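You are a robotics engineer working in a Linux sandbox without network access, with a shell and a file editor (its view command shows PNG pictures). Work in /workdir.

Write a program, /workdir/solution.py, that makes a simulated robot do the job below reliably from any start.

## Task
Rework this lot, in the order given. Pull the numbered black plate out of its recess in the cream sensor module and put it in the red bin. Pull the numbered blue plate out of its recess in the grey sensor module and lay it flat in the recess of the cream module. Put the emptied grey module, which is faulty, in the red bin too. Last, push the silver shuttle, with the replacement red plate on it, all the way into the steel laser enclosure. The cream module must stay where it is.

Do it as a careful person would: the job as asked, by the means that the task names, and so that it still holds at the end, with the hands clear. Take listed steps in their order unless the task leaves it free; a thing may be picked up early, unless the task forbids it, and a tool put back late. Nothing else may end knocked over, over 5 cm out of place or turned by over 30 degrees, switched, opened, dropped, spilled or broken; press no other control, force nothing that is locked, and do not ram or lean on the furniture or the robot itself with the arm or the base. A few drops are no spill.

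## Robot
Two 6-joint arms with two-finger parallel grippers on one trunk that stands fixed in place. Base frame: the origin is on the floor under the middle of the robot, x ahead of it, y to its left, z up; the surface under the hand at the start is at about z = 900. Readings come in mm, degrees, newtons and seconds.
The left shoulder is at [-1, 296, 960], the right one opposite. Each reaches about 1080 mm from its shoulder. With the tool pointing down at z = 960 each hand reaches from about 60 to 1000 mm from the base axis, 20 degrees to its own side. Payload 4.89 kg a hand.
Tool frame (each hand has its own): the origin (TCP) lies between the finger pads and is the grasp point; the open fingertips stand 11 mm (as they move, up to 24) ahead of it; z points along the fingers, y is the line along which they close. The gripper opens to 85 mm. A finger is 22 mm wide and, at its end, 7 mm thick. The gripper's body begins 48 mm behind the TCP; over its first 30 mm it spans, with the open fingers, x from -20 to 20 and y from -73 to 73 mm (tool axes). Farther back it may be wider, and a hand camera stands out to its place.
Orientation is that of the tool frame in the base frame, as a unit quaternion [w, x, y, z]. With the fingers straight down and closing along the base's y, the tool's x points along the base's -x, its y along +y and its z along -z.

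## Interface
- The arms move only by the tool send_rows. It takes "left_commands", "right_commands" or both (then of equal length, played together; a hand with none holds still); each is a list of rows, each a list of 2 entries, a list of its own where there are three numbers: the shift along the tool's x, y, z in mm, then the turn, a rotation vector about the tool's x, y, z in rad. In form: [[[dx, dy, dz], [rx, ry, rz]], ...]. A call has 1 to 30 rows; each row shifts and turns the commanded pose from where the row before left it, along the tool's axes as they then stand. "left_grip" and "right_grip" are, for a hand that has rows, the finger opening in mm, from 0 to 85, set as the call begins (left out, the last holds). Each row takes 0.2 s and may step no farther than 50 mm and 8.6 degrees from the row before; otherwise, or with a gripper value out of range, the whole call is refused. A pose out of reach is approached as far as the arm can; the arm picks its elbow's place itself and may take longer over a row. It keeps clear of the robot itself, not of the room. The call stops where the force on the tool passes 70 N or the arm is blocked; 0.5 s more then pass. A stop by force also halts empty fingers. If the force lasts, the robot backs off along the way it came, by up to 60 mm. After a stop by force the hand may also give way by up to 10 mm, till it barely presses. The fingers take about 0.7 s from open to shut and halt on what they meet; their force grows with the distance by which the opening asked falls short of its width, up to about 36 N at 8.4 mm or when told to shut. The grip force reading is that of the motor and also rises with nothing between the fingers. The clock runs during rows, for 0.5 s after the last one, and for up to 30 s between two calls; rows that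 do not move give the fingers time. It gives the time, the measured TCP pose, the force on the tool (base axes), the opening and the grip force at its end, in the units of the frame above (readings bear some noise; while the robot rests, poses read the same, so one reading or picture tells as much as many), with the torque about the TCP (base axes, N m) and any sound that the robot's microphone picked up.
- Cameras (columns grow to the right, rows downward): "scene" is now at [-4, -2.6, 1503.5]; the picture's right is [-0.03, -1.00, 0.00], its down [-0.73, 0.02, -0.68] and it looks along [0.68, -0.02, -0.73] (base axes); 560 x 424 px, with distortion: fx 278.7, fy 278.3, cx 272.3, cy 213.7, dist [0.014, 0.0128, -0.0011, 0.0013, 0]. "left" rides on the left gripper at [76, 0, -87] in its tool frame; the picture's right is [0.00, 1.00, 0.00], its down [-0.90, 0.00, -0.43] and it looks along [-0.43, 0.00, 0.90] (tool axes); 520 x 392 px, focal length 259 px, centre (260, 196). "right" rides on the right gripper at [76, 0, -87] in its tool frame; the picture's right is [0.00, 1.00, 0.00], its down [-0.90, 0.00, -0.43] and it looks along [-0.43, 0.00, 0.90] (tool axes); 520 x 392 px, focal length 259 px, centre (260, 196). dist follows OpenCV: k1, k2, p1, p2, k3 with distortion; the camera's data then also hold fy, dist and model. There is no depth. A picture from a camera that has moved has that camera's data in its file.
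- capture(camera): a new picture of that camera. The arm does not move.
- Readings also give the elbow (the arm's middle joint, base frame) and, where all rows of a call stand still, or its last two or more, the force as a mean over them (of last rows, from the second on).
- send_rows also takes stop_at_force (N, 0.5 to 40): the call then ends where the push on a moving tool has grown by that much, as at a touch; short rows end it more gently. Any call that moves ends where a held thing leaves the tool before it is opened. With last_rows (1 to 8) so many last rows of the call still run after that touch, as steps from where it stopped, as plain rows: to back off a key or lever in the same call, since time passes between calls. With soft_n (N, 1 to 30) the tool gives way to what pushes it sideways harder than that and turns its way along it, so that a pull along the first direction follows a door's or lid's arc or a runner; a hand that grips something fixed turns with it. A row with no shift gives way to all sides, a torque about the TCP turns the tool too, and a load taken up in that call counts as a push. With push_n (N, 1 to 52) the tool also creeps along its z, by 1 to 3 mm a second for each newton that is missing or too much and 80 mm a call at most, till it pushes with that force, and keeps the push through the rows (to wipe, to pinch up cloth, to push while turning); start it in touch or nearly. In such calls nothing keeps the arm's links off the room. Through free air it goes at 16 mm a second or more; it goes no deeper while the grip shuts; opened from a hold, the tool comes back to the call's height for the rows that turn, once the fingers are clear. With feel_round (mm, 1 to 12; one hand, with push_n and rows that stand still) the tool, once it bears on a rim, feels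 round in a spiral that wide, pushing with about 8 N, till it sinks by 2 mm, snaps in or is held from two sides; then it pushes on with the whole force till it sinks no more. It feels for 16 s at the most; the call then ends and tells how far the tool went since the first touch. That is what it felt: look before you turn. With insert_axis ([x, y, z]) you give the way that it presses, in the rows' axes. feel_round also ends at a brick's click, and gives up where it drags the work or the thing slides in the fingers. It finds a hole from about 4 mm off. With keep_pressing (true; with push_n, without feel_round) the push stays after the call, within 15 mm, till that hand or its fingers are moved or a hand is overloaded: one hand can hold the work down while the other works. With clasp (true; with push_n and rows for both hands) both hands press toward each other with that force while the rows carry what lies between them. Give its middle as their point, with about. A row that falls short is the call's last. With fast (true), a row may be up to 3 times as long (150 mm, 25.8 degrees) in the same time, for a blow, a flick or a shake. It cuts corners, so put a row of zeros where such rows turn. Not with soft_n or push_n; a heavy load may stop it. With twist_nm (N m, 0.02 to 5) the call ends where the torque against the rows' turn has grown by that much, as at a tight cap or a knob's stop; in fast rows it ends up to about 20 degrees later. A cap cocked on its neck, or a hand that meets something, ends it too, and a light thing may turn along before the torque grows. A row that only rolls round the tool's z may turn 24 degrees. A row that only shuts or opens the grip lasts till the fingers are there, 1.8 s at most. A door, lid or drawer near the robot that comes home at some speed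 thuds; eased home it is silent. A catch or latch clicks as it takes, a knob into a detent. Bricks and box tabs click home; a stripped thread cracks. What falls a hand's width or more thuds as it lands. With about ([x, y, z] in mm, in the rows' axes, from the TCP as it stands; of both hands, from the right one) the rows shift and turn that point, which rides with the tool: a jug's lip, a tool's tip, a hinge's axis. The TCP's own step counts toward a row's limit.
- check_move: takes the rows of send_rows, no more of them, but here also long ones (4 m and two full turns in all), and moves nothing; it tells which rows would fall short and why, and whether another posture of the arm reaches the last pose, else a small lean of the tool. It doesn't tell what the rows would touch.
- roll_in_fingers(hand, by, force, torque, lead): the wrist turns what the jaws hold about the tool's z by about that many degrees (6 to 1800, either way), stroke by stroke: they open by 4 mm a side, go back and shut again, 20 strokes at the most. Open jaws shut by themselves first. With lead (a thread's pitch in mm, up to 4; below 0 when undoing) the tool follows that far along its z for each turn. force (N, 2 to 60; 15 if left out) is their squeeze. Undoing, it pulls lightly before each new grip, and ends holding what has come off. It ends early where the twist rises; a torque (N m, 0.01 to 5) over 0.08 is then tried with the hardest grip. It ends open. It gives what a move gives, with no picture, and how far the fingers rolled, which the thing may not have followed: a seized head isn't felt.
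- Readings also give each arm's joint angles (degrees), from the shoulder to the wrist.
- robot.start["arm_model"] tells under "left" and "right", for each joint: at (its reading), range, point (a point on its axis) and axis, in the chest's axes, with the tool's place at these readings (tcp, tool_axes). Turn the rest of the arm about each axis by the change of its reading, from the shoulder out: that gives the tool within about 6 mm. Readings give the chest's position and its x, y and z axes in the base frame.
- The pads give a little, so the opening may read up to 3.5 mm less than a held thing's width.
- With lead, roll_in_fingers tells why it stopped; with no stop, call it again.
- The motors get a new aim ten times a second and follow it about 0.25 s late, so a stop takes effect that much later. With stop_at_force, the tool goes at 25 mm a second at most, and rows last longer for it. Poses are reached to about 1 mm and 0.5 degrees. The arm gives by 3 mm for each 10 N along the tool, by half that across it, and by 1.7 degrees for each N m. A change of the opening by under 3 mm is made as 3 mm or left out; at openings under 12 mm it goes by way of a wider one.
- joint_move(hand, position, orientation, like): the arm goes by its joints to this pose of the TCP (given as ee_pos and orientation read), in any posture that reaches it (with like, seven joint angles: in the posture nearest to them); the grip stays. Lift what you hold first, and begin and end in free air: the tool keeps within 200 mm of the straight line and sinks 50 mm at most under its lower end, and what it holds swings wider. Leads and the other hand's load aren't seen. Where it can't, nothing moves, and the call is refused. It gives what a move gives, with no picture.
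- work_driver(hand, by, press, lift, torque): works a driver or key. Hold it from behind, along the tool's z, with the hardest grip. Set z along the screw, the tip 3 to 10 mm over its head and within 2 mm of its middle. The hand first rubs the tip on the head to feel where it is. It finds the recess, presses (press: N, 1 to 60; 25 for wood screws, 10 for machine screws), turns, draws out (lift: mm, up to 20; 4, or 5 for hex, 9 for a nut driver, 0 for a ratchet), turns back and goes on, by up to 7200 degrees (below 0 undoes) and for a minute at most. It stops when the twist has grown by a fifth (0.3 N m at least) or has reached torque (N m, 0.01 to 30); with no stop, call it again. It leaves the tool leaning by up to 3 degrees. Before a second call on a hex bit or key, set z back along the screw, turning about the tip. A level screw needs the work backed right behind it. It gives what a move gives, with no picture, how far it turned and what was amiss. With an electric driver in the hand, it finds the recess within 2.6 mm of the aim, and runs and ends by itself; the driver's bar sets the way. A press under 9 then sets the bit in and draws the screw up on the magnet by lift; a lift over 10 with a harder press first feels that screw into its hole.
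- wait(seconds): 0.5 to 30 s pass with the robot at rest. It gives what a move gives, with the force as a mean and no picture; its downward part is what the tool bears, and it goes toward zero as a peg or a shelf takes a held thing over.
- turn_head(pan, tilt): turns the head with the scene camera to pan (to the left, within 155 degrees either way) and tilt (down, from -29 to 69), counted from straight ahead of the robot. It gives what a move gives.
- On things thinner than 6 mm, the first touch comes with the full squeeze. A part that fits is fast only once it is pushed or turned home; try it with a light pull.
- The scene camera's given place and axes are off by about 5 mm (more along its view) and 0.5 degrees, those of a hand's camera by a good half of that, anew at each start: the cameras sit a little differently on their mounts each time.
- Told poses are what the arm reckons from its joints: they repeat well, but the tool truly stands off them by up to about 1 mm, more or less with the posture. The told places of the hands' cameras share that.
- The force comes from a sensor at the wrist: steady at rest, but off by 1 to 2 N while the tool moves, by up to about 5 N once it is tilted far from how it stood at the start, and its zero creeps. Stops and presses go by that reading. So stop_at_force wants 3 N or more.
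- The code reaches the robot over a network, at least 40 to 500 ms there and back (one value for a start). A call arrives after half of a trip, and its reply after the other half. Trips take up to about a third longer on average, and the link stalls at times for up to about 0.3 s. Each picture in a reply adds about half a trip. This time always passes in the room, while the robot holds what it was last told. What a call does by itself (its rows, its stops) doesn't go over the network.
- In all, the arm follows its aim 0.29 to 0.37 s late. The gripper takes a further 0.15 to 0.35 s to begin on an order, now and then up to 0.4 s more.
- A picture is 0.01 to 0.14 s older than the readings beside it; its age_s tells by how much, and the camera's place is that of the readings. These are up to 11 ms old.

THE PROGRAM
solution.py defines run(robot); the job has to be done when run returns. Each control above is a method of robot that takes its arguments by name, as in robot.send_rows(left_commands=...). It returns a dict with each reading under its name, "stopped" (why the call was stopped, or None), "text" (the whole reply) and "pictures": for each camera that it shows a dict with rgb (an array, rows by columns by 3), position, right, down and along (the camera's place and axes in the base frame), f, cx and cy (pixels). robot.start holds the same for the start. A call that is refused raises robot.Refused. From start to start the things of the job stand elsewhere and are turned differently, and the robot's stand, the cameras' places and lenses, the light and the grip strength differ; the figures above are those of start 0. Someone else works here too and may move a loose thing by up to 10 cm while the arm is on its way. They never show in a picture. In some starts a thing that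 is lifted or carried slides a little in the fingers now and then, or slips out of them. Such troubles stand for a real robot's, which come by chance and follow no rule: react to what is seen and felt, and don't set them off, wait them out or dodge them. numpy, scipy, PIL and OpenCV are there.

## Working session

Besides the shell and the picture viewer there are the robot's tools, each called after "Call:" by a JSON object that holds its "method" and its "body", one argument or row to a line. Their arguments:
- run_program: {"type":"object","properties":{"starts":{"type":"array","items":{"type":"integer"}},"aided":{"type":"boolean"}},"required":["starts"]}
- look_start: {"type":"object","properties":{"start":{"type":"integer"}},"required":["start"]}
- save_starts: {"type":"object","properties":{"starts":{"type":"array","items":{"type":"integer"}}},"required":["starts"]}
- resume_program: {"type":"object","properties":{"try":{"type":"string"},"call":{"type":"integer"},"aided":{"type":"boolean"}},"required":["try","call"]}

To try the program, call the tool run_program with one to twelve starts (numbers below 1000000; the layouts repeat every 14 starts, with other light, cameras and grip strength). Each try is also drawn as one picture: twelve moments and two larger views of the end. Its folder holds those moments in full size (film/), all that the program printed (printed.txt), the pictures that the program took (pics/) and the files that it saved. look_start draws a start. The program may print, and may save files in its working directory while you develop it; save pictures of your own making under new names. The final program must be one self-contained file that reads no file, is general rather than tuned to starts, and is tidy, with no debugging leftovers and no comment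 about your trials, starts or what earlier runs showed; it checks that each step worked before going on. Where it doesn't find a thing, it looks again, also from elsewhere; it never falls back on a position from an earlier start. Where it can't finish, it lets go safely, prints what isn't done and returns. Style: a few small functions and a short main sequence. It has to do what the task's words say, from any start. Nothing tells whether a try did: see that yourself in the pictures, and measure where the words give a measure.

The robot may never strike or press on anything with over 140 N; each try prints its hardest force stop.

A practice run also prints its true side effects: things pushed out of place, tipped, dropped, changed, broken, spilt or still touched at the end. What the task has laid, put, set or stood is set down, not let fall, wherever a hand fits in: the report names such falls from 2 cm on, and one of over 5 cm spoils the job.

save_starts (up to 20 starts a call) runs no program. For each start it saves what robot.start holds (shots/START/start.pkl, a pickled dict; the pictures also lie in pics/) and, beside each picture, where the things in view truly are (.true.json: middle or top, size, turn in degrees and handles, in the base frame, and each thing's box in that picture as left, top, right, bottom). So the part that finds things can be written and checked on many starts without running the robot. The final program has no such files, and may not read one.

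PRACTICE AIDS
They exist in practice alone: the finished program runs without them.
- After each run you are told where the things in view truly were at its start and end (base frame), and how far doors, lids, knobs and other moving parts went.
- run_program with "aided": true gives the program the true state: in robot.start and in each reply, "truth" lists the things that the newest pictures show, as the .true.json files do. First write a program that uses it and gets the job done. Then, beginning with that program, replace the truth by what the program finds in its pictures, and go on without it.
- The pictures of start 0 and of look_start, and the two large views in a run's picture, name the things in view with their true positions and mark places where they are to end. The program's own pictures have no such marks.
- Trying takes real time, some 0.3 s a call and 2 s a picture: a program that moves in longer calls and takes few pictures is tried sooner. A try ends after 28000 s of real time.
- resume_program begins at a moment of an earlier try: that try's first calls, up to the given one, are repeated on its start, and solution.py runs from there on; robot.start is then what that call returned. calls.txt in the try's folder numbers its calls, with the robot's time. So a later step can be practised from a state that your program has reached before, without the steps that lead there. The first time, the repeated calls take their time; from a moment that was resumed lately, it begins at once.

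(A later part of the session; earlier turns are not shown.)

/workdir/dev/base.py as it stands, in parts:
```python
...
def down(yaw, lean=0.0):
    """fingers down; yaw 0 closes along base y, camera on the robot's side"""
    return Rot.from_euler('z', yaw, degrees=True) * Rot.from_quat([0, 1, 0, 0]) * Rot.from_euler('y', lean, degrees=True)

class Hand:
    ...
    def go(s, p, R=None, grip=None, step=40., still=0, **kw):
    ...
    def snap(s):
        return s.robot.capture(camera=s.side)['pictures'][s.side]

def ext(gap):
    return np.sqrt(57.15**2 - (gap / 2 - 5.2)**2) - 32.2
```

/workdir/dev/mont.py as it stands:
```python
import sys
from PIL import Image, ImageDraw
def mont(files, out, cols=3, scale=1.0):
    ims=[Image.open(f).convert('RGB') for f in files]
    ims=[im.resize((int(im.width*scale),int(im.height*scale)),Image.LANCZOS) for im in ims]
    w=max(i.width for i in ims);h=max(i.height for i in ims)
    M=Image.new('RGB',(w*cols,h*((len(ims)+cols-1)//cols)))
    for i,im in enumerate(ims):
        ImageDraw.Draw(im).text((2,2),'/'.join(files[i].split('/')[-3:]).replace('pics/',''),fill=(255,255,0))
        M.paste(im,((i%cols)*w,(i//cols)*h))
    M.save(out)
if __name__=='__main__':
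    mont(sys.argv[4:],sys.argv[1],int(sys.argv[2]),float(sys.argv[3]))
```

```bash
cd /workdir; for d in $(ls -d runs/* | tail -2); do echo $d; cat $d/log.txt; done
```

```text
runs/008_start0
a6 w47 h0.3 off0.0 | drag -11.0,3.1 g56.8 F-1.2,3.9 P5,1,t0 M0 | seat -22.8,0.2 g56.4 F-0.2,1.0 | shut -20.3,-0.0 g50.0 F-1.6,5.3 | lev -21.0,0.4 g50.0 F0.6,0.1 | sh -29.8,0.3 g50.0 F0.6,0.1 | rock -28.9,-4.7 g50.0 F0.1,3.0 | up -25.0,11.7 g50.0 F-0.6,-0.9 P0,17,t2 M0 | open -27.6,1.3 g54.8 F-0.1,0.8 P0,0,t0 M0
a6 w44 h0.3 off0.0 | drag -10.6,3.0 g55.2 F-1.8,4.0 P4,0,t0 M0 | seat -21.8,0.2 g54.8 F-1.0,1.9 | shut -19.8,0.0 g50.0 F-0.6,4.0 | lev -21.5,0.2 g50.0 F0.0,-0.4 | sh -29.8,0.4 g50.0 F1.0,0.4 | rock -29.1,-2.7 g50.0 F-0.1,7.4 | up -24.9,12.1 g50.0 F0.2,-0.2 P0,16,t4 M0 | open -27.8,1.4 g55.6 F-0.7,1.3 P0,0,t0 M0
a6 w40 h0.3 off0.0 | drag -11.0,2.5 g56.0 F-1.1,3.7 P4,0,t0 M0 | seat -22.1,-0.2 g55.6 F-0.7,1.5 | shut -19.7,0.5 g50.0 F-2.6,5.2 | lev -21.3,0.6 g50.0 F0.8,0.2 | sh -29.8,0.5 g50.0 F0.1,0.2 | rock -29.3,-2.7 g50.0 F-0.7,8.8 | up -24.7,11.9 g50.0 F0.1,-0.2 P0,16,t4 M0 | open -27.4,2.3 g55.6 F0.3,0.6 P0,2,t2 M0
a6 w46 h-0.7 off0.0 | drag -10.6,2.9 g56.0 F-1.0,3.6 P5,1,t2 M0 | seat -22.3,-1.5 g55.6 F-0.7,0.8 | shut -19.9,-0.0 g50.0 F-1.3,4.8 | lev -20.3,0.2 g50.0 F1.8,3.0 | sh -29.0,-0.2 g50.0 F2.4,2.9 | rock -29.1,-4.4 g50.0 F0.3,4.7 | up -24.9,11.9 g50.0 F0.1,-0.5 P0,19,t2 M0 | open -27.9,1.6 g55.6 F-0.6,1.5 P0,2,t2 M0
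a6 w46 h1.2 off0.0 | drag -11.8,2.7 g56.0 F-1.7,3.7 P3,1,t2 M0 | seat -22.7,-1.4 g55.6 F-0.6,1.0 | shut -20.5,-0.3 g50.0 F-1.2,5.0 | lev -21.1,0.9 g50.0 F0.2,-0.7 | sh -28.9,0.7 g50.0 F0.9,-0.1 | rock -29.0,-4.3 g50.0 F-0.3,5.3 | up -24.7,11.8 g50.0 F-0.5,-0.7 P0,18,t2 M0 | open -27.5,1.4 g55.6 F0.1,-0.4 P0,2,t2 M0
a6 w47 h0.3 off0.0 | drag -11.0,2.5 g56.0 F-2.1,4.6 P4,0,t0 M0 | seat -22.6,0.2 g55.6 F-0.7,0.4 | shut -20.4,-0.0 g50.0 F-1.1,4.0 | lev -21.0,0.1 g50.0 F0.6,0.2 | sh -29.7,0.1 g50.0 F-0.3,0.8 | rock -29.0,-5.5 g50.0 F-0.6,3.1 | up -24.7,11.4 g50.0 F-0.2,-0.9 P0,17,t1 M0 | open -27.5,1.5 g55.6 F0.4,0.2 P0,0,t0 M0
a6 w44 h0.3 off0.0 | drag -11.2,2.8 g56.0 F-1.4,3.6 P4,1,t0 M0 | seat -23.1,0.1 g55.6 F-0.1,0.6 | shut -20.5,0.3 g50.0 F-1.4,4.0 | lev -20.1,0.4 g50.0 F0.4,-0.1 | sh -28.6,0.3 g50.0 F0.4,-0.4 | rock -28.5,-2.1 g50.0 F0.2,6.9 | up -24.4,12.2 g50.0 F-0.5,-0.6 P0,16,t4 M1 | open -26.9,1.8 g55.6 F0.0,0.2 P1,0,t0 M1
a6 w40 h0.3 off0.0 | drag -10.8,2.9 g56.0 F-1.9,4.1 P4,0,t0 M0 | seat -22.0,-0.1 g55.6 F-0.5,0.8 | shut -20.0,0.2 g50.0 F-2.1,4.2 | lev -21.0,0.8 g50.0 F0.5,1.0 | sh -29.9,0.3 g50.0 F-0.5,0.0 | rock -29.3,-1.9 g50.0 F-1.5,8.3 | up -25.2,12.2 g50.0 F-0.6,-0.4 P0,17,t5 M0 | open -27.7,1.8 g55.6 F-0.5,0.5 P0,1,t0 M0
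a6 w46 h-0.7 off0.0 | drag -11.5,2.7 g56.0 F-1.8,3.4 P4,0,t0 M0 | seat -22.4,0.1 g55.6 F-0.8,0.8 | shut -20.3,-0.0 g50.0 F-2.1,3.7 | lev -20.7,0.3 g50.0 F1.7,2.8 | sh -29.3,0.2 g50.0 F2.4,3.6 | rock -29.8,-4.0 g50.0 F-0.6,5.6 | up -25.1,11.9 g50.0 F-0.5,-0.1 P0,17,t2 M0 | open -27.7,1.5 g55.6 F-1.1,0.8 P0,0,t0 M0
a6 w46 h1.2 off0.0 | drag -10.7,2.9 g56.0 F-2.0,4.3 P4,0,t0 M0 | seat -22.8,0.0 g55.6 F-0.8,1.6 | shut -20.5,-0.0 g50.0 F-1.9,4.1 | lev -20.9,1.0 g50.0 F0.3,0.1 | sh -28.8,1.0 g50.0 F-0.5,-0.1 | rock -28.5,-4.1 g50.0 F-0.9,6.0 | up -24.8,11.7 g50.0 F-0.1,0.5 P0,16,t2 M0 | open -27.2,1.5 g55.6 F-0.6,0.6 P0,0,t0 M0
runs/008_start6
a6 w47 h0.3 off0.0 | drag -10.9,2.8 g56.7 F-1.1,2.3 P4,0,t0 M0 | seat -22.8,0.2 g56.3 F0.3,1.2 | shut -20.1,-0.3 g50.0 F-1.3,5.0 | lev -21.2,0.0 g50.0 F1.2,0.0 | sh -29.1,0.2 g50.0 F0.5,-0.5 | rock -29.6,-4.6 g50.0 F0.5,2.8 | up -24.7,12.3 g50.0 F-0.2,-1.9 P0,17,t2 M0 | open -27.3,1.1 g54.9 F-0.4,-0.3 P0,0,t0 M0
a6 w44 h0.3 off0.0 | drag -10.4,3.1 g55.3 F-1.2,2.1 P5,0,t0 M0 | seat -22.1,0.1 g54.9 F0.3,0.1 | shut -20.0,0.1 g50.0 F-1.6,4.5 | lev -21.6,0.4 g50.0 F0.6,-1.4 | sh -29.4,0.4 g50.0 F-0.1,-1.5 | rock -29.0,-3.4 g50.0 F0.1,5.1 | up -25.5,11.9 g50.0 F-0.9,-1.1 P-1,17,t3 M0 | open -28.1,1.5 g55.6 F0.1,-0.7 P-1,0,t0 M0
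a6 w40 h0.3 off-1.0 | drag -9.1,3.0 g56.0 F-0.8,2.1 P5,0,t0 M0 | seat -22.3,0.2 g55.6 F-0.4,1.0 | shut -19.4,0.2 g50.0 F-1.3,4.0 | lev -21.0,0.5 g50.0 F0.8,-0.8 | sh -28.8,0.4 g50.0 F1.1,-0.1 | rock -29.1,-2.7 g50.0 F-0.3,7.4 | up -24.7,12.1 g50.0 F0.2,-1.2 P0,16,t4 M0 | open -27.0,1.5 g54.9 F0.5,0.0 P0,0,t0 M0
a6 w46 h-0.7 off0.0 | drag -10.2,2.8 g55.3 F-1.5,2.2 P5,0,t0 M0 | seat -21.9,0.0 g54.9 F-0.2,0.3 | shut -19.6,0.1 g50.0 F-0.5,1.7 | lev -20.4,0.3 g50.0 F2.2,1.1 | sh -28.5,0.5 g50.0 F1.3,2.0 | rock -29.5,-4.4 g50.0 F0.6,4.1 | up -24.7,12.2 g50.0 F-0.1,-0.7 P0,17,t1 M0 | open -27.5,1.5 g54.9 F0.2,-0.3 P0,0,t0 M0
a6 w46 h1.2 off0.0 | drag -10.1,2.8 g55.3 F-0.9,1.9 P5,0,t0 M0 | seat -21.8,0.0 g54.9 F0.7,0.7 | shut -19.6,0.1 g50.0 F-0.8,3.0 | lev -21.6,1.0 g50.0 F0.3,-1.5 | sh -29.2,1.1 g50.0 F0.0,-1.0 | rock -29.3,-4.8 g50.0 F-0.5,4.3 | up -25.1,12.1 g50.0 F-0.3,-1.3 P0,17,t1 M0 | open -27.7,1.5 g54.9 F1.1,-0.7 P0,0,t0 M0
a6 w47 h0.3 off0.0 | drag -10.3,2.7 g55.3 F-1.8,3.4 P5,0,t0 M0 | seat -22.1,0.1 g54.9 F-0.3,-0.1 | shut -20.3,0.1 g50.0 F-1.1,1.9 | lev -21.1,0.2 g50.0 F1.0,-0.3 | sh -28.8,0.1 g50.0 F0.4,-0.9 | rock -28.7,-4.0 g50.0 F0.8,3.7 | up -24.5,11.8 g50.0 F0.2,-1.1 P0,14,t4 M0 | open -27.6,1.3 g54.9 F0.4,-0.6 P0,-0,t0 M0
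a6 w44 h0.3 off0.0 | drag -10.4,2.7 g55.3 F-0.7,2.5 P4,0,t0 M0 | seat -22.0,0.1 g54.9 F0.1,0.5 | shut -19.8,0.4 g50.0 F-0.3,3.8 | lev -21.1,0.2 g50.0 F0.5,0.4 | sh -29.4,0.2 g50.0 F0.3,-0.8 | rock -29.3,-3.2 g50.0 F0.2,5.6 | up -25.3,11.6 g50.0 F-0.1,-1.0 P0,16,t4 M0 | open -27.2,1.3 g54.9 F-0.7,-0.4 P0,0,t0 M0
a6 w40 h0.3 off0.0 | drag -10.4,3.0 g55.3 F-1.6,3.6 P5,0,t0 M0 | seat -21.4,0.1 g54.9 F-0.7,0.5 | shut -19.7,0.4 g50.0 F-1.7,3.0 | lev -21.4,0.4 g50.0 F1.4,0.2 | sh -30.1,0.7 g50.0 F0.2,0.4 | rock -25.4,2.1 g41.6 F-1.9,16.9 | up -20.0,10.1 g39.5 F-0.2,-1.3 P-9,0,t0 M1 | open -27.3,5.8 g54.9 F-0.5,-0.9 P-9,0,t0 M1
a6 w46 h-0.7 off-10.0 | drag -0.2,2.8 g55.3 F-0.4,2.4 P4,0,t0 M0 | seat -22.1,-0.0 g54.9 F0.0,0.6 | shut -19.3,0.1 g50.0 F0.4,2.4 | lev -20.4,0.4 g50.0 F2.0,1.3 | sh -28.9,0.4 g50.0 F1.7,2.1 | rock -29.2,-4.9 g50.0 F0.2,3.8 | up -24.9,12.2 g50.0 F0.0,-1.3 P0,17,t1 M0 | open -27.2,1.6 g54.9 F-0.1,-0.1 P0,0,t0 M0
a6 w46 h1.2 off0.0 | drag -10.2,2.8 g55.3 F-1.2,2.0 P5,0,t0 M0 | seat -22.3,0.2 g54.9 F0.3,0.3 | shut -20.3,-0.0 g50.0 F0.0,2.4 | lev -21.1,0.9 g50.0 F0.1,-1.6 | sh -27.0,2.2 g45.8 F0.5,3.9 | open -31.7,4.2 g54.9 F0.2,-0.6 P-7,-0,t0 M0
```

```bash
cd /workdir; cat dev/base.py > solution.py; cat >> solution.py <<'EOF'

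def run(robot):
    L, R = Hand(robot, 'left'), Hand(robot, 'right')
    R.go([250, -300, 1280], down(0))
    b = np.array([727, 149, 0.])
    L.go(b + [0, 40, 1100], down(-90)); L.snap()
    L.go(b + [0, -20, 1030], down(-90)); L.snap()
    L.go(b + [0, 0, 1120], down(0)); L.snap()
    L.go(b + [-120, 30, 1020], down(0, -30)); L.snap()
    L.go(b + [-120, 100, 1100], down(-90))
    L.go(b + [0, 130, 1040], down(-90, -25)); L.snap()
    L.go([611, 0, 1100], down(-90)); 
    L.go([611, -80, 1060], down(-90)); L.snap()
    L.go([611, -60, 1040], down(-90, -40)); L.snap()
    L.go([611, -120, 1060], down(0)); L.snap()
    L.go([540, -110, 1020], down(0, -35)); L.snap()
    L.go([450, -50, 1150], down(-60, -45)); L.snap()
    L.go([450, 60, 1100], down(90), grip=54)
    R.go([450, -150, 1170], down(90, -65)); R.snap()
    print(L.pos, L.rot.as_quat())
    robot.capture(camera='scene')
EOF
```

```text
(no output)
```

Call:
{"method": "run_program", "body": {
  "starts": [2],
  "aided": true
}}

```text
start 2: the program ran to its end; ended at 50 s after 27 calls; force stops 0; side effects: none; picture: runs/009_start2/film.png
truly, at the start (base frame, mm): marked plate middle [425.0, 251.0, 923.0], turned -90.0 degrees; reject bin middle [727.0, 149.0, 945.0], turned 176.0 degrees; marked plate middle [590.0, 30.0, 925.0], turned -90.0 degrees; recess of the cream module top [425.0, 251.0, 922.0], turned -90.0 degrees; sensor module middle [590.0, 30.0, 913.0], turned -90.0 degrees; marking shuttle middle [611.0, -234.0, 948.0], slid to 150.0 (shut 0.0, open 150.0); sensor module middle [425.0, 251.0, 911.0], turned -90.0 degrees; laser shutter middle [614.0, -331.0, 1098.0], slid to 99.2 (shut 0.0, open 100.0); blank plate middle [610.0, -270.0, 955.0], turned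 -90.0 degrees
truly, at the end (base frame, mm): marked plate middle [425.0, 251.0, 923.0], turned -90.0 degrees; reject bin middle [727.0, 149.0, 945.0], turned 176.0 degrees; marked plate middle [590.0, 30.0, 925.0], turned -90.0 degrees; recess of the cream module top [425.0, 251.0, 922.0], turned -90.0 degrees; sensor module middle [590.0, 30.0, 913.0], turned -90.0 degrees; marking shuttle middle [611.0, -234.0, 948.0], slid to 150.0 (shut 0.0, open 150.0); sensor module middle [425.0, 251.0, 911.0], turned -90.0 degrees; right lid screw of the grey module middle [590.0, -34.0, 930.0], turned to 0.0 degrees (shut 0.0, open 1800.0); laser shutter middle [614.0, -331.0, 1098.0], slid to 99.2 (shut 0.0, open 100.0); blank plate middle [610.0, -270.0, 955.0], turned -90.0 degrees; electric screwdriver middle [875.0, -19.0, 1102.0], turned -90.0 degrees
truly, parts that move: marking shuttle slides from 0 (shut) to 150 (open) mm: 150 at the start, 150 to 150 on the way, 150 at the end; laser shutter slides from 0 (shut) to 100 (open) mm: 99.2 at the start, 99.2 to 99.2 on the way, 99.2 at the end; left lid screw of the grey module turns from 0 (shut) to 1800 (open) degrees: 0 at the start, 0 to 0 on the way, 0 at the end; right lid screw of the grey module turns from 0 (shut) to 1800 (open) degrees: 0 at the start, 0 to 0 on the way, 0 at the end
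[ 449.5   60.  1100.2] [ 0.70760597 -0.70660653 -0.00099944  0.        ]
```

```bash
cd /workdir; d=$(ls -d runs/* | tail -1); python3 dev/mont.py /tmp/a.png 3 1 $(ls $d/pics/*.png | tail -12)
```

```text
(no output)
```

View /tmp/a.png

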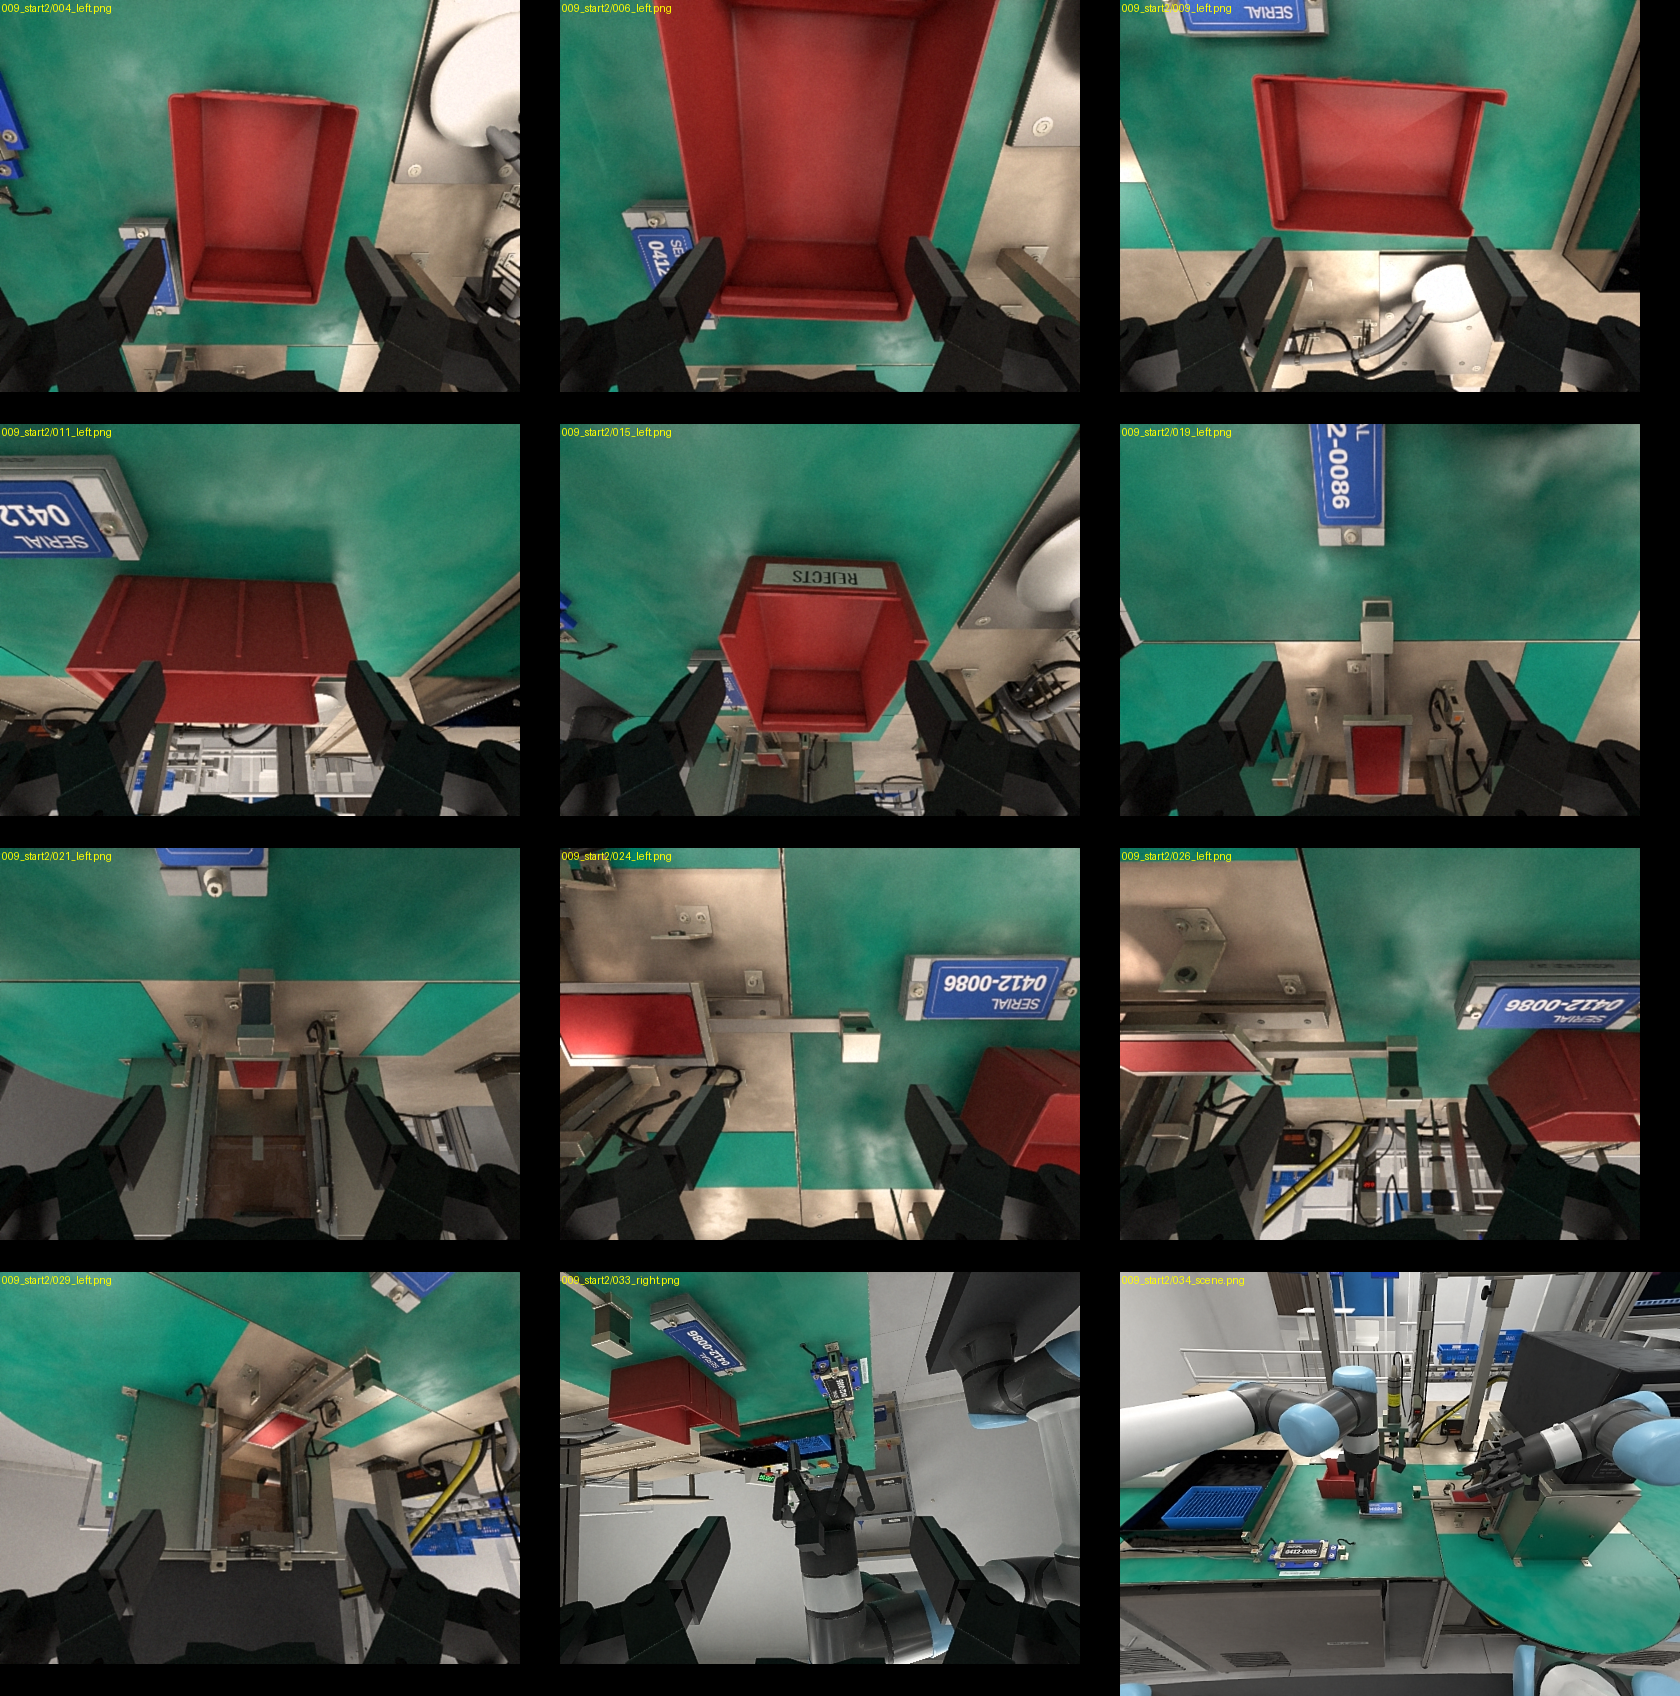

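```bash
cd /workdir; cat > dev/geo.py <<'EOF'
import json, numpy as np, cv2
from PIL import Image
def load(path):
    d = json.load(open(path.replace('.png', '.json')))
    d = {k: (np.array(v) if isinstance(v, list) else v) for k, v in d.items()}
    d['rgb'] = np.array(Image.open(path).convert('RGB'))
    return d
def ray(c, u, v):
    return c['along'] + c['right'] * (u - c['cx']) / c['f'] + c['down'] * (v - c['cy']) / c['f']
def onz(c, u, v, z):
    r = ray(c, u, v); return c['position'] + r * (z - c['position'][2]) / r[2]
def tri(obs):
    A = np.zeros((3, 3)); b = np.zeros(3)
    for c, u, v in obs:
        r = ray(c, u, v); r /= np.linalg.norm(r); M = np.eye(3) - np.outer(r, r); A += M; b += M @ c['position']
    return np.linalg.solve(A, b)
def proj(c, P):
    d = np.asarray(P, float) - c['position']
    z = d @ c['along']
    return np.stack([c['cx'] + c['f'] * (d @ c['right']) / z, c['cy'] + c['f'] * (d @ c['down']) / z], -1)
EOF
python3 -c "
import sys; sys.path.insert(0,'dev')
from geo import *
np.set_printoptions(precision=1,suppress=True)
p='runs/009_start2/pics/%s.png'
a,b,c,d,e=[load(p%(k+'_left')) for k in ['004','006','009','011','015']]
th=np.radians(176); Rz=np.array([[np.cos(th),np.sin(th),0],[-np.sin(th),np.cos(th),0],[0,0,1]])
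loc=lambda P: Rz@(P-[727,149,0])
print('rim front near',loc(tri([(a,169,96),(c,385,91),(e,161,211)])))
print('rim front far',loc(tri([(a,357,109),(c,353,235),(e,369,219)])))
print('rim back near',loc(tri([(a,185,301),(c,132,75),(e,199,307)])))
print('rim back far',loc(tri([(a,320,304),(c,151,229),(e,313,309)])))
for n,im,pts in [('a',a,[(204,112),(322,120),(209,247),(305,251)]),('b',b,[(175,22),(349,35),(182,241),(315,246)]),('c',c,[(176,93),(337,102),(181,193),(324,200)])]:
    print('floor',n,[loc(onz(im,u,v,903)) for u,v in pts])
print('front wall top',loc(tri([(a,260,101),(c,355,155)])))
print('lip',loc(tri([(b,252,292),(c,158,150)])))
print('outer bottom',[loc(onz(e,u,v,900)) for u,v in [(190,131),(335,138)]],[loc(onz(d,u,v,900)) for u,v in [(115,151),(333,159)]])
f,g,h,i,j=[load(p%(k+'_left')) for k in ['019','021','024','026','029']]
print('handle top corners',[tri(o) for o in [[(f,241,199),(h,319,185),(i,301,236)],[(f,243,228),(h,283,185),(i,270,236)],[(f,273,199),(h,318,214)]]])
print('handle base', tri([(h,313,165),(i,297,190),(f,243,175)]))
print('red plate corners',[onz(h,u,v,957) for u,v in [(132,145),(142,203)]])
s=load(p%'034_scene')
print('enclosure top front', tri([(j,141,280),(s,410,213)]), 'black box', tri([(j,148,292),(s,428,208)]))
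print('bracket', tri([(j,190,290),(s,400,196)]))
"
python3 -c "
from PIL import Image
p='/workdir/runs/009_start2/pics/'
M=Image.new('RGB',(1300,700))
M.paste(Image.open(p+'033_right.png').crop((195,160,335,300)).resize((700,700),Image.BICUBIC),(0,0))
M.paste(Image.open(p+'034_scene.png').crop((320,140,440,280)).resize((600,700),Image.BICUBIC),(700,0))
M.save('/tmp/a.png')"
```

```text
rim front near [ 71.  -95.  987.1]
rim front far [-65.  -98.1 989.2]
rim back near [ 68.3 102.1 990.7]
rim back far [-73.3 103.1 987.7]
floor a [array([ 63.9, -75.1, 903. ]), array([-61.5, -76.4, 903. ]), array([ 60. ,  98.5, 903. ]), array([-69.2,  95.4, 903. ])]
floor b [array([ 64.7, -84. , 903. ]), array([-57.5, -84.6, 903. ]), array([ 70.9, 100. , 903. ]), array([-62.4,  97.2, 903. ])]
floor c [array([ 49.2,  95.8, 903. ]), array([ 52.3, -81.6, 903. ]), array([-71.8,  97.8, 903. ]), array([-68.9, -88.6, 903. ])]
front wall top [  6.9 -95.2 952.8]
lip [  0.8  99.  964.8]
outer bottom [array([ 67.2, -93.2, 900. ]), array([-60.9, -94.4, 900. ])] [array([ 61.1, 100.1, 900. ]), array([ 64.7, -90.3, 900. ])]
handle top corners [array([600. , -82.1, 985.8]), array([ 600.5, -105.1,  985.7]), array([620.6, -80.7, 993.5])]
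handle base [599.2 -80.2 947.9]
red plate corners [array([ 583.8, -215.8,  957. ]), array([ 632.2, -217.8,  957. ])]
enclosure top front [ 437.6 -322.  1151.7] black box [ 450.4 -365.  1162.6]
bracket [ 497.9 -320.3 1161. ]
```

View /tmp/a.png

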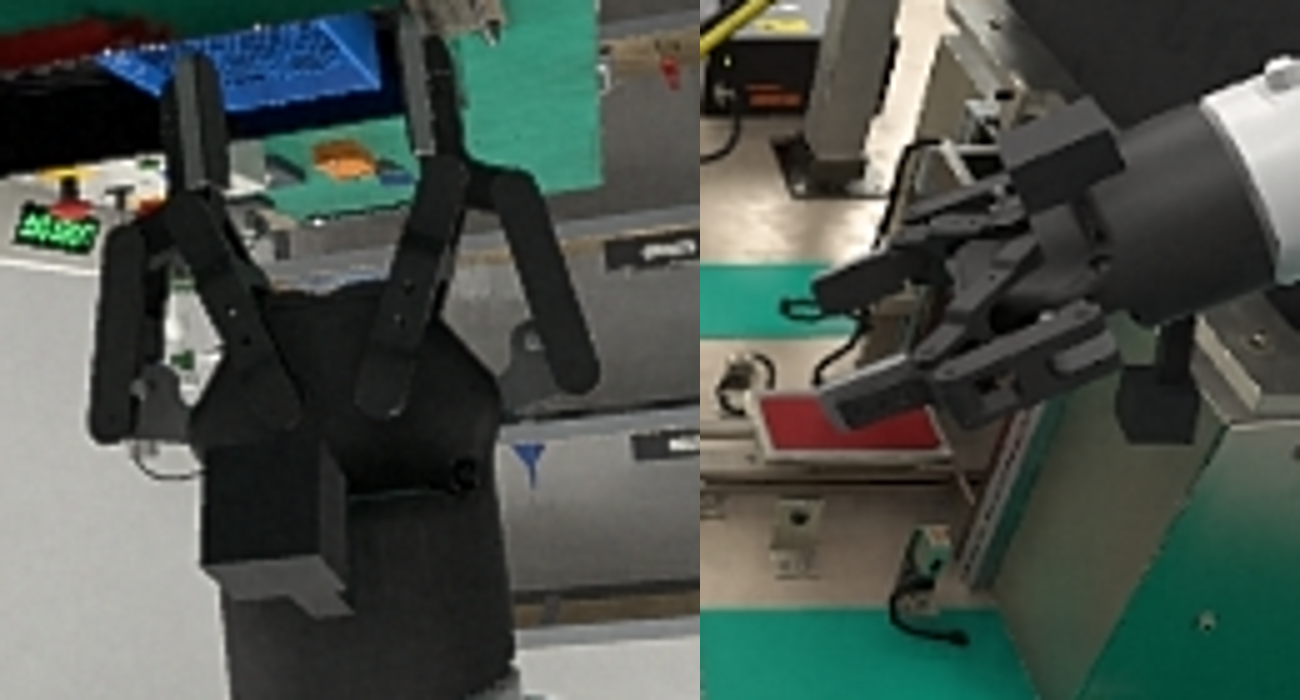

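```bash
cd /workdir; python3 -c "
from PIL import Image
p='/workdir/runs/009_start2/'
M=Image.new('RGB',(1300,600))
M.paste(Image.open(p+'pics/034_scene.png').crop((190,130,310,250)).resize((600,600),Image.BICUBIC),(0,0))
f=Image.open(p+'film.png'); print(f.size)
import glob
fs=sorted(glob.glob(p+'film/*')); print(fs)
im=Image.open(fs[-1]); print(im.size); im.thumbnail((700,600)); M.paste(im,(600,0))
M.save('/tmp/a.png')"
```

```text
(1280, 1000)
['/workdir/runs/009_start2/film/00_0s.png', '/workdir/runs/009_start2/film/01_5s.png', '/workdir/runs/009_start2/film/02_12s.png', '/workdir/runs/009_start2/film/03_12s.png', '/workdir/runs/009_start2/film/04_18s.png', '/workdir/runs/009_start2/film/05_23s.png', '/workdir/runs/009_start2/film/06_32s.png', '/workdir/runs/009_start2/film/07_38s.png', '/workdir/runs/009_start2/film/08_44s.png', '/workdir/runs/009_start2/film/09_44s.png', '/workdir/runs/009_start2/film/10_49s.png', '/workdir/runs/009_start2/film/11_50s.png']
(640, 400)
```

View /tmp/a.png

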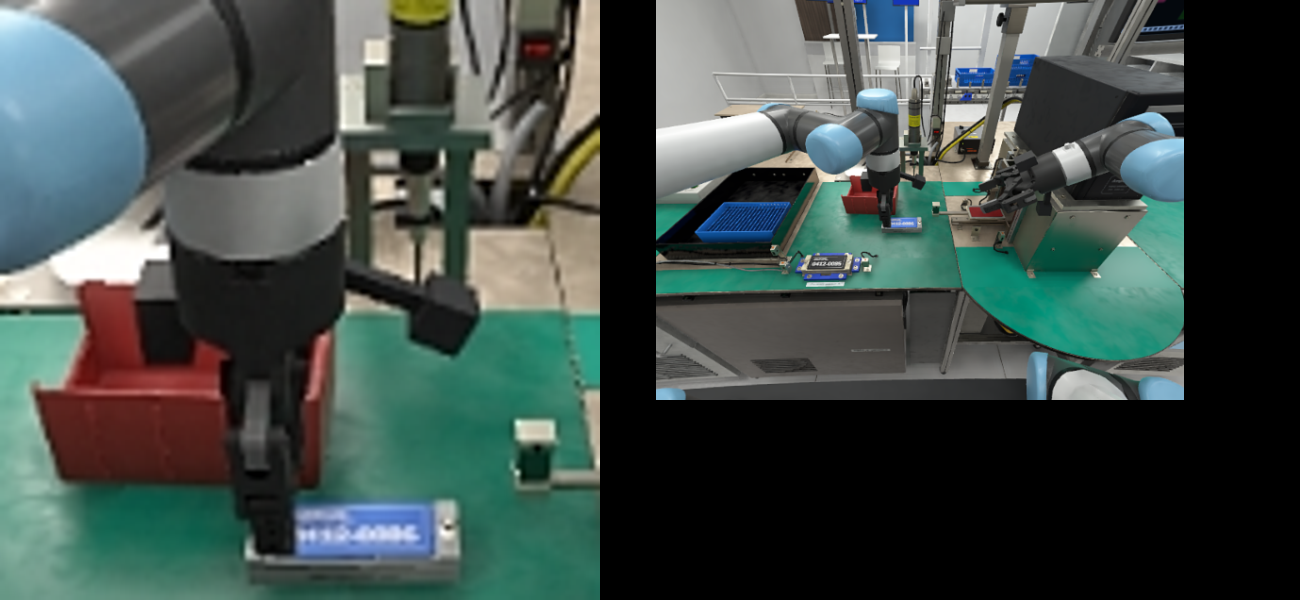

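```bash
cd /workdir; cat dev/base.py > solution.py; cat >> solution.py <<'EOF'
import pickle
Z = np.array([0, 0, 1.])
def unit(yaw): return np.array([np.cos(np.radians(yaw)), np.sin(np.radians(yaw)), 0])

def run(robot):
    L, R = Hand(robot, 'left'), Hand(robot, 'right')
    log = open('log.txt', 'w'); data = []; known = {}
    def P(*a): print(*a, file=log, flush=True)
    def note(T):
        for t in T:
            if 'centre' not in t: continue
            n = t['name']
            if n in ('marked plate', 'sensor module'):
                ks = ['black', 'blue'] if n == 'marked plate' else ['cream', 'grey']
                if ks[0] not in known or ks[1] not in known: continue
                held = [k for k in ks if k == note.held]
                if held and np.linalg.norm(np.array(t['centre']) - L.pos) < 45 and t['centre'][2] > 935: n = held[0]
                else: n = min(ks, key=lambda k: np.linalg.norm(np.array(t['centre']) - known[k]['centre']))
            if n in known and n != note.held and np.linalg.norm(np.array(t['centre']) - known[n]['centre']) > 12: P('  moved', n, known[n]['centre'], known[n].get('yaw'), '->', t['centre'], t.get('yaw'), t.get('tilt'), 't', L.r['t'])
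            known[n] = t
    note.held = None
    def look(tag):
        r = robot.capture(camera='left')
        data.append(dict(tag=tag, pic=r['pictures']['left'], truth=r['truth'], pos=L.pos, quat=L.rot.as_quat(), gap=L.gap))
        pickle.dump(data, open('data.pkl', 'wb')); note(r['truth'])
        if note.held:
            t = known[note.held]; P('  in hand', tag, np.round(L.rot.inv().apply(t['centre'] - L.pos), 0), 'tilt', t['tilt'], 'gap', L.gap)
    def go(p, Rr=None, free=True, **kw):
        if free: L.cp, L.cr = L.pos.copy(), L.rot
        r = L.go(p, Rr, **kw)
        if r['stopped'] and 'as was asked' not in r['stopped']: P('  STOP', r['stopped'][:150], L.pos, L.gap, L.r['t'])
        return r
    def touch(d, f=3): return go(L.cp - Z * d, free=False, step=2, stop_at_force=f)
    def near(yaw): return (yaw + 110) % 180 - 110
    R.go([230, -320, 1280], down(0))
    go([470, 130, 1230], down(0))
    T = robot.capture(camera='left')['truth']
    rec = [t for t in T + robot.start['truth'] if t['name'].startswith('recess')][0]['top']
    for n, ks in (('marked plate', ['black', 'blue']), ('sensor module', ['cream', 'grey'])):
        ts = sorted([t for t in T if t['name'] == n], key=lambda t: np.hypot(t['centre'][0] - rec[0], t['centre'][1] - rec[1]))
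        known[ks[0]], known[ks[1]] = ts
    note(robot.start['truth']); look('survey')
    def view(c, yaw, tag, lean=0):
        Rr = down(yaw, lean); go(np.array(c) - Rr.apply([15, 0, 70]), Rr, grip=85); look(tag)
    def pick(pl, mo):
        for _ in range(3):
            c0 = known[mo]['centre']; yaw = near(known[mo]['yaw']); view(known[pl]['centre'], yaw, mo + ' full')
            if np.linalg.norm(np.subtract(c0, known[mo]['centre'])) < 5: break
        c = np.array(known[mo]['centre'], float); lid = c[2] + 10.5; c[2] = 0
        u = unit(yaw + 90); off = (known[pl]['centre'] - c) @ u; al = 6
        def pose(s, z, a, gap):
            Rr = Rot.from_rotvec(np.radians(a) * np.cross(Z, u)) * down(yaw)
            return c + u * s + Z * (z - gap / 2 * abs(np.sin(np.radians(a)))) - Rr.apply([0, 0, ext(gap)]), Rr
        tip = lambda: max((L.pos + L.rot.apply([0, k * L.gap / 2, ext(L.gap)]))[2] for k in (-1, 1))
        s0 = 12 + max(off, 0)
        go(*pose(s0, lid + 12, al, 56), grip=56, still=2); look(mo + ' low'); touch(14); lid = tip() - 3
        go(*pose(s0, lid + 2, al, 56), free=False)
        go(*pose(s0 + 7.5 - off, lid + 2, al, 56), step=3, still=1, free=False)
        go(L.cp + Z * 4, free=False); go(*pose(6, lid + 5, al, 56), still=1, free=False); look(mo + ' dragged')
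        touch(9); P('seat', round(tip() - lid, 1)); lid = tip()
        go(L.cp, grip=46, still=3, free=False)
        go(*pose(6, lid - .7, 0, 50), free=False); go(*pose(-6, lid - .5, 0, 50), step=5, free=False)
        go(*pose(-6, lid - 1.5, -al, 50), still=3, free=False); P('rock', L.gap, L.force)
        go(L.cp, grip=40, still=3, free=False)
        go(*pose(0, lid + 15, 0, 50), step=10); note.held = pl; look(pl + ' held')
        return L.gap > 48
    def to_bin(name, turn, floor):
        go([*L.pos[:2], 1040], step=15); look(name + ' up')
        for _ in range(3):
            b0 = known['reject bin']['centre']
            go([*b0[:2], 1045], down(near(known['reject bin']['yaw'] + turn)), step=25); look('bin ' + name)
            if np.linalg.norm(np.subtract(b0, known['reject bin']['centre'])) < 5: break
        if L.gap < 48: return False
        go([*b0[:2], floor + 30], step=15); touch(45); P('in bin', name, L.pos, L.force, L.gap); look('in bin ' + name)
        go(L.cp, grip=L.gap + 5, still=3); note.held = None
        go([*L.pos[:2], 1080], step=20); go(L.cp, grip=85, still=2); look('bin after ' + name); P('  lies', known[name]['centre'], known[name]['tilt'], 'bin', known['reject bin']['centre'])
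        return True
    c = known['black']['centre']
    view(c, 90, 'cal1'); view(c, 0, 'cal2', -30)
    if not pick('black', 'cream') or not to_bin('black', 0, 925): look('lost'); return
    go([*known['cream']['centre'][:2], 1080], down(-90)); view(np.add(known['cream']['centre'], [0, 0, 14]), -90, 'cream empty')
    go(L.pos + Z * 60); go([*known['grey']['centre'][:2], 1060])
    if not pick('blue', 'grey'): look('lost'); return
    c = np.array(known['cream']['centre'], float)
    go([*L.pos[:2], 1010], step=15); go([c[0], L.pos[1], 1010], down(-90), step=25); go([c[0], c[1], 1010], step=25); look('blue high')
    if L.gap < 48: look('lost'); return
    d = known['blue']['centre'] - L.pos; d[2] = 0
    go(c - d + Z * 43, step=15, still=1); look('blue hover'); touch(16); P('laid', L.pos, L.gap)
    go(L.cp, grip=56, still=3); note.held = None; go(L.pos + Z * 40); view(c + Z * 14, -90, 'cream blue'); P('  lies', known['blue']['centre'], known['blue']['tilt'], known['cream']['centre'])
    go(L.pos + Z * 60); go([*known['grey']['centre'][:2], 1060])
    yaw = near(known['grey']['yaw']); view(np.add(known['grey']['centre'], [0, 0, 14]), yaw, 'grey empty')
    c = np.array(known['grey']['centre'], float)
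    go(c + Z * 60, down(yaw), grip=68); go(c + Z * (10.5 - 12 + ext(54)), step=10); go(L.cp, grip=40, still=4); note.held = 'grey'
    if not to_bin('grey', 90, 940): look('lost'); return
    s = known['marking shuttle']; h = np.array(s['handles'][0]); p = np.array(known['blank plate']['centre'])
    go([520, 60, 1150], down(-90)); look('shuttle far')
    go(h + [0, 0, 110]); look('shuttle 1'); go(h + [0, -90, 110]); look('shuttle 2')
    go(h + [0, 45, 110], grip=0); go(h + [0, 45, 20], step=20)
    go(h + [0, 15, 20], step=4, stop_at_force=20); P('push0', L.pos - h, L.force)
    for k in range(8):
        r = go(L.cp - [0, 22, 0], step=4, stop_at_force=12, free=False); P('push', L.pos - h, L.force, [l for l in r['text'].split('\n') if 'sound' in l or 'heard' in l])
        if r['stopped']: break
    go(L.pos + [0, 30, 0], step=10); go(L.pos + [0, 30, 90], grip=85); look('shuttle in'); P('shuttle', known['marking shuttle']['now'])
    go([450, 100, 1200])
EOF
```

```text
(no output)
```

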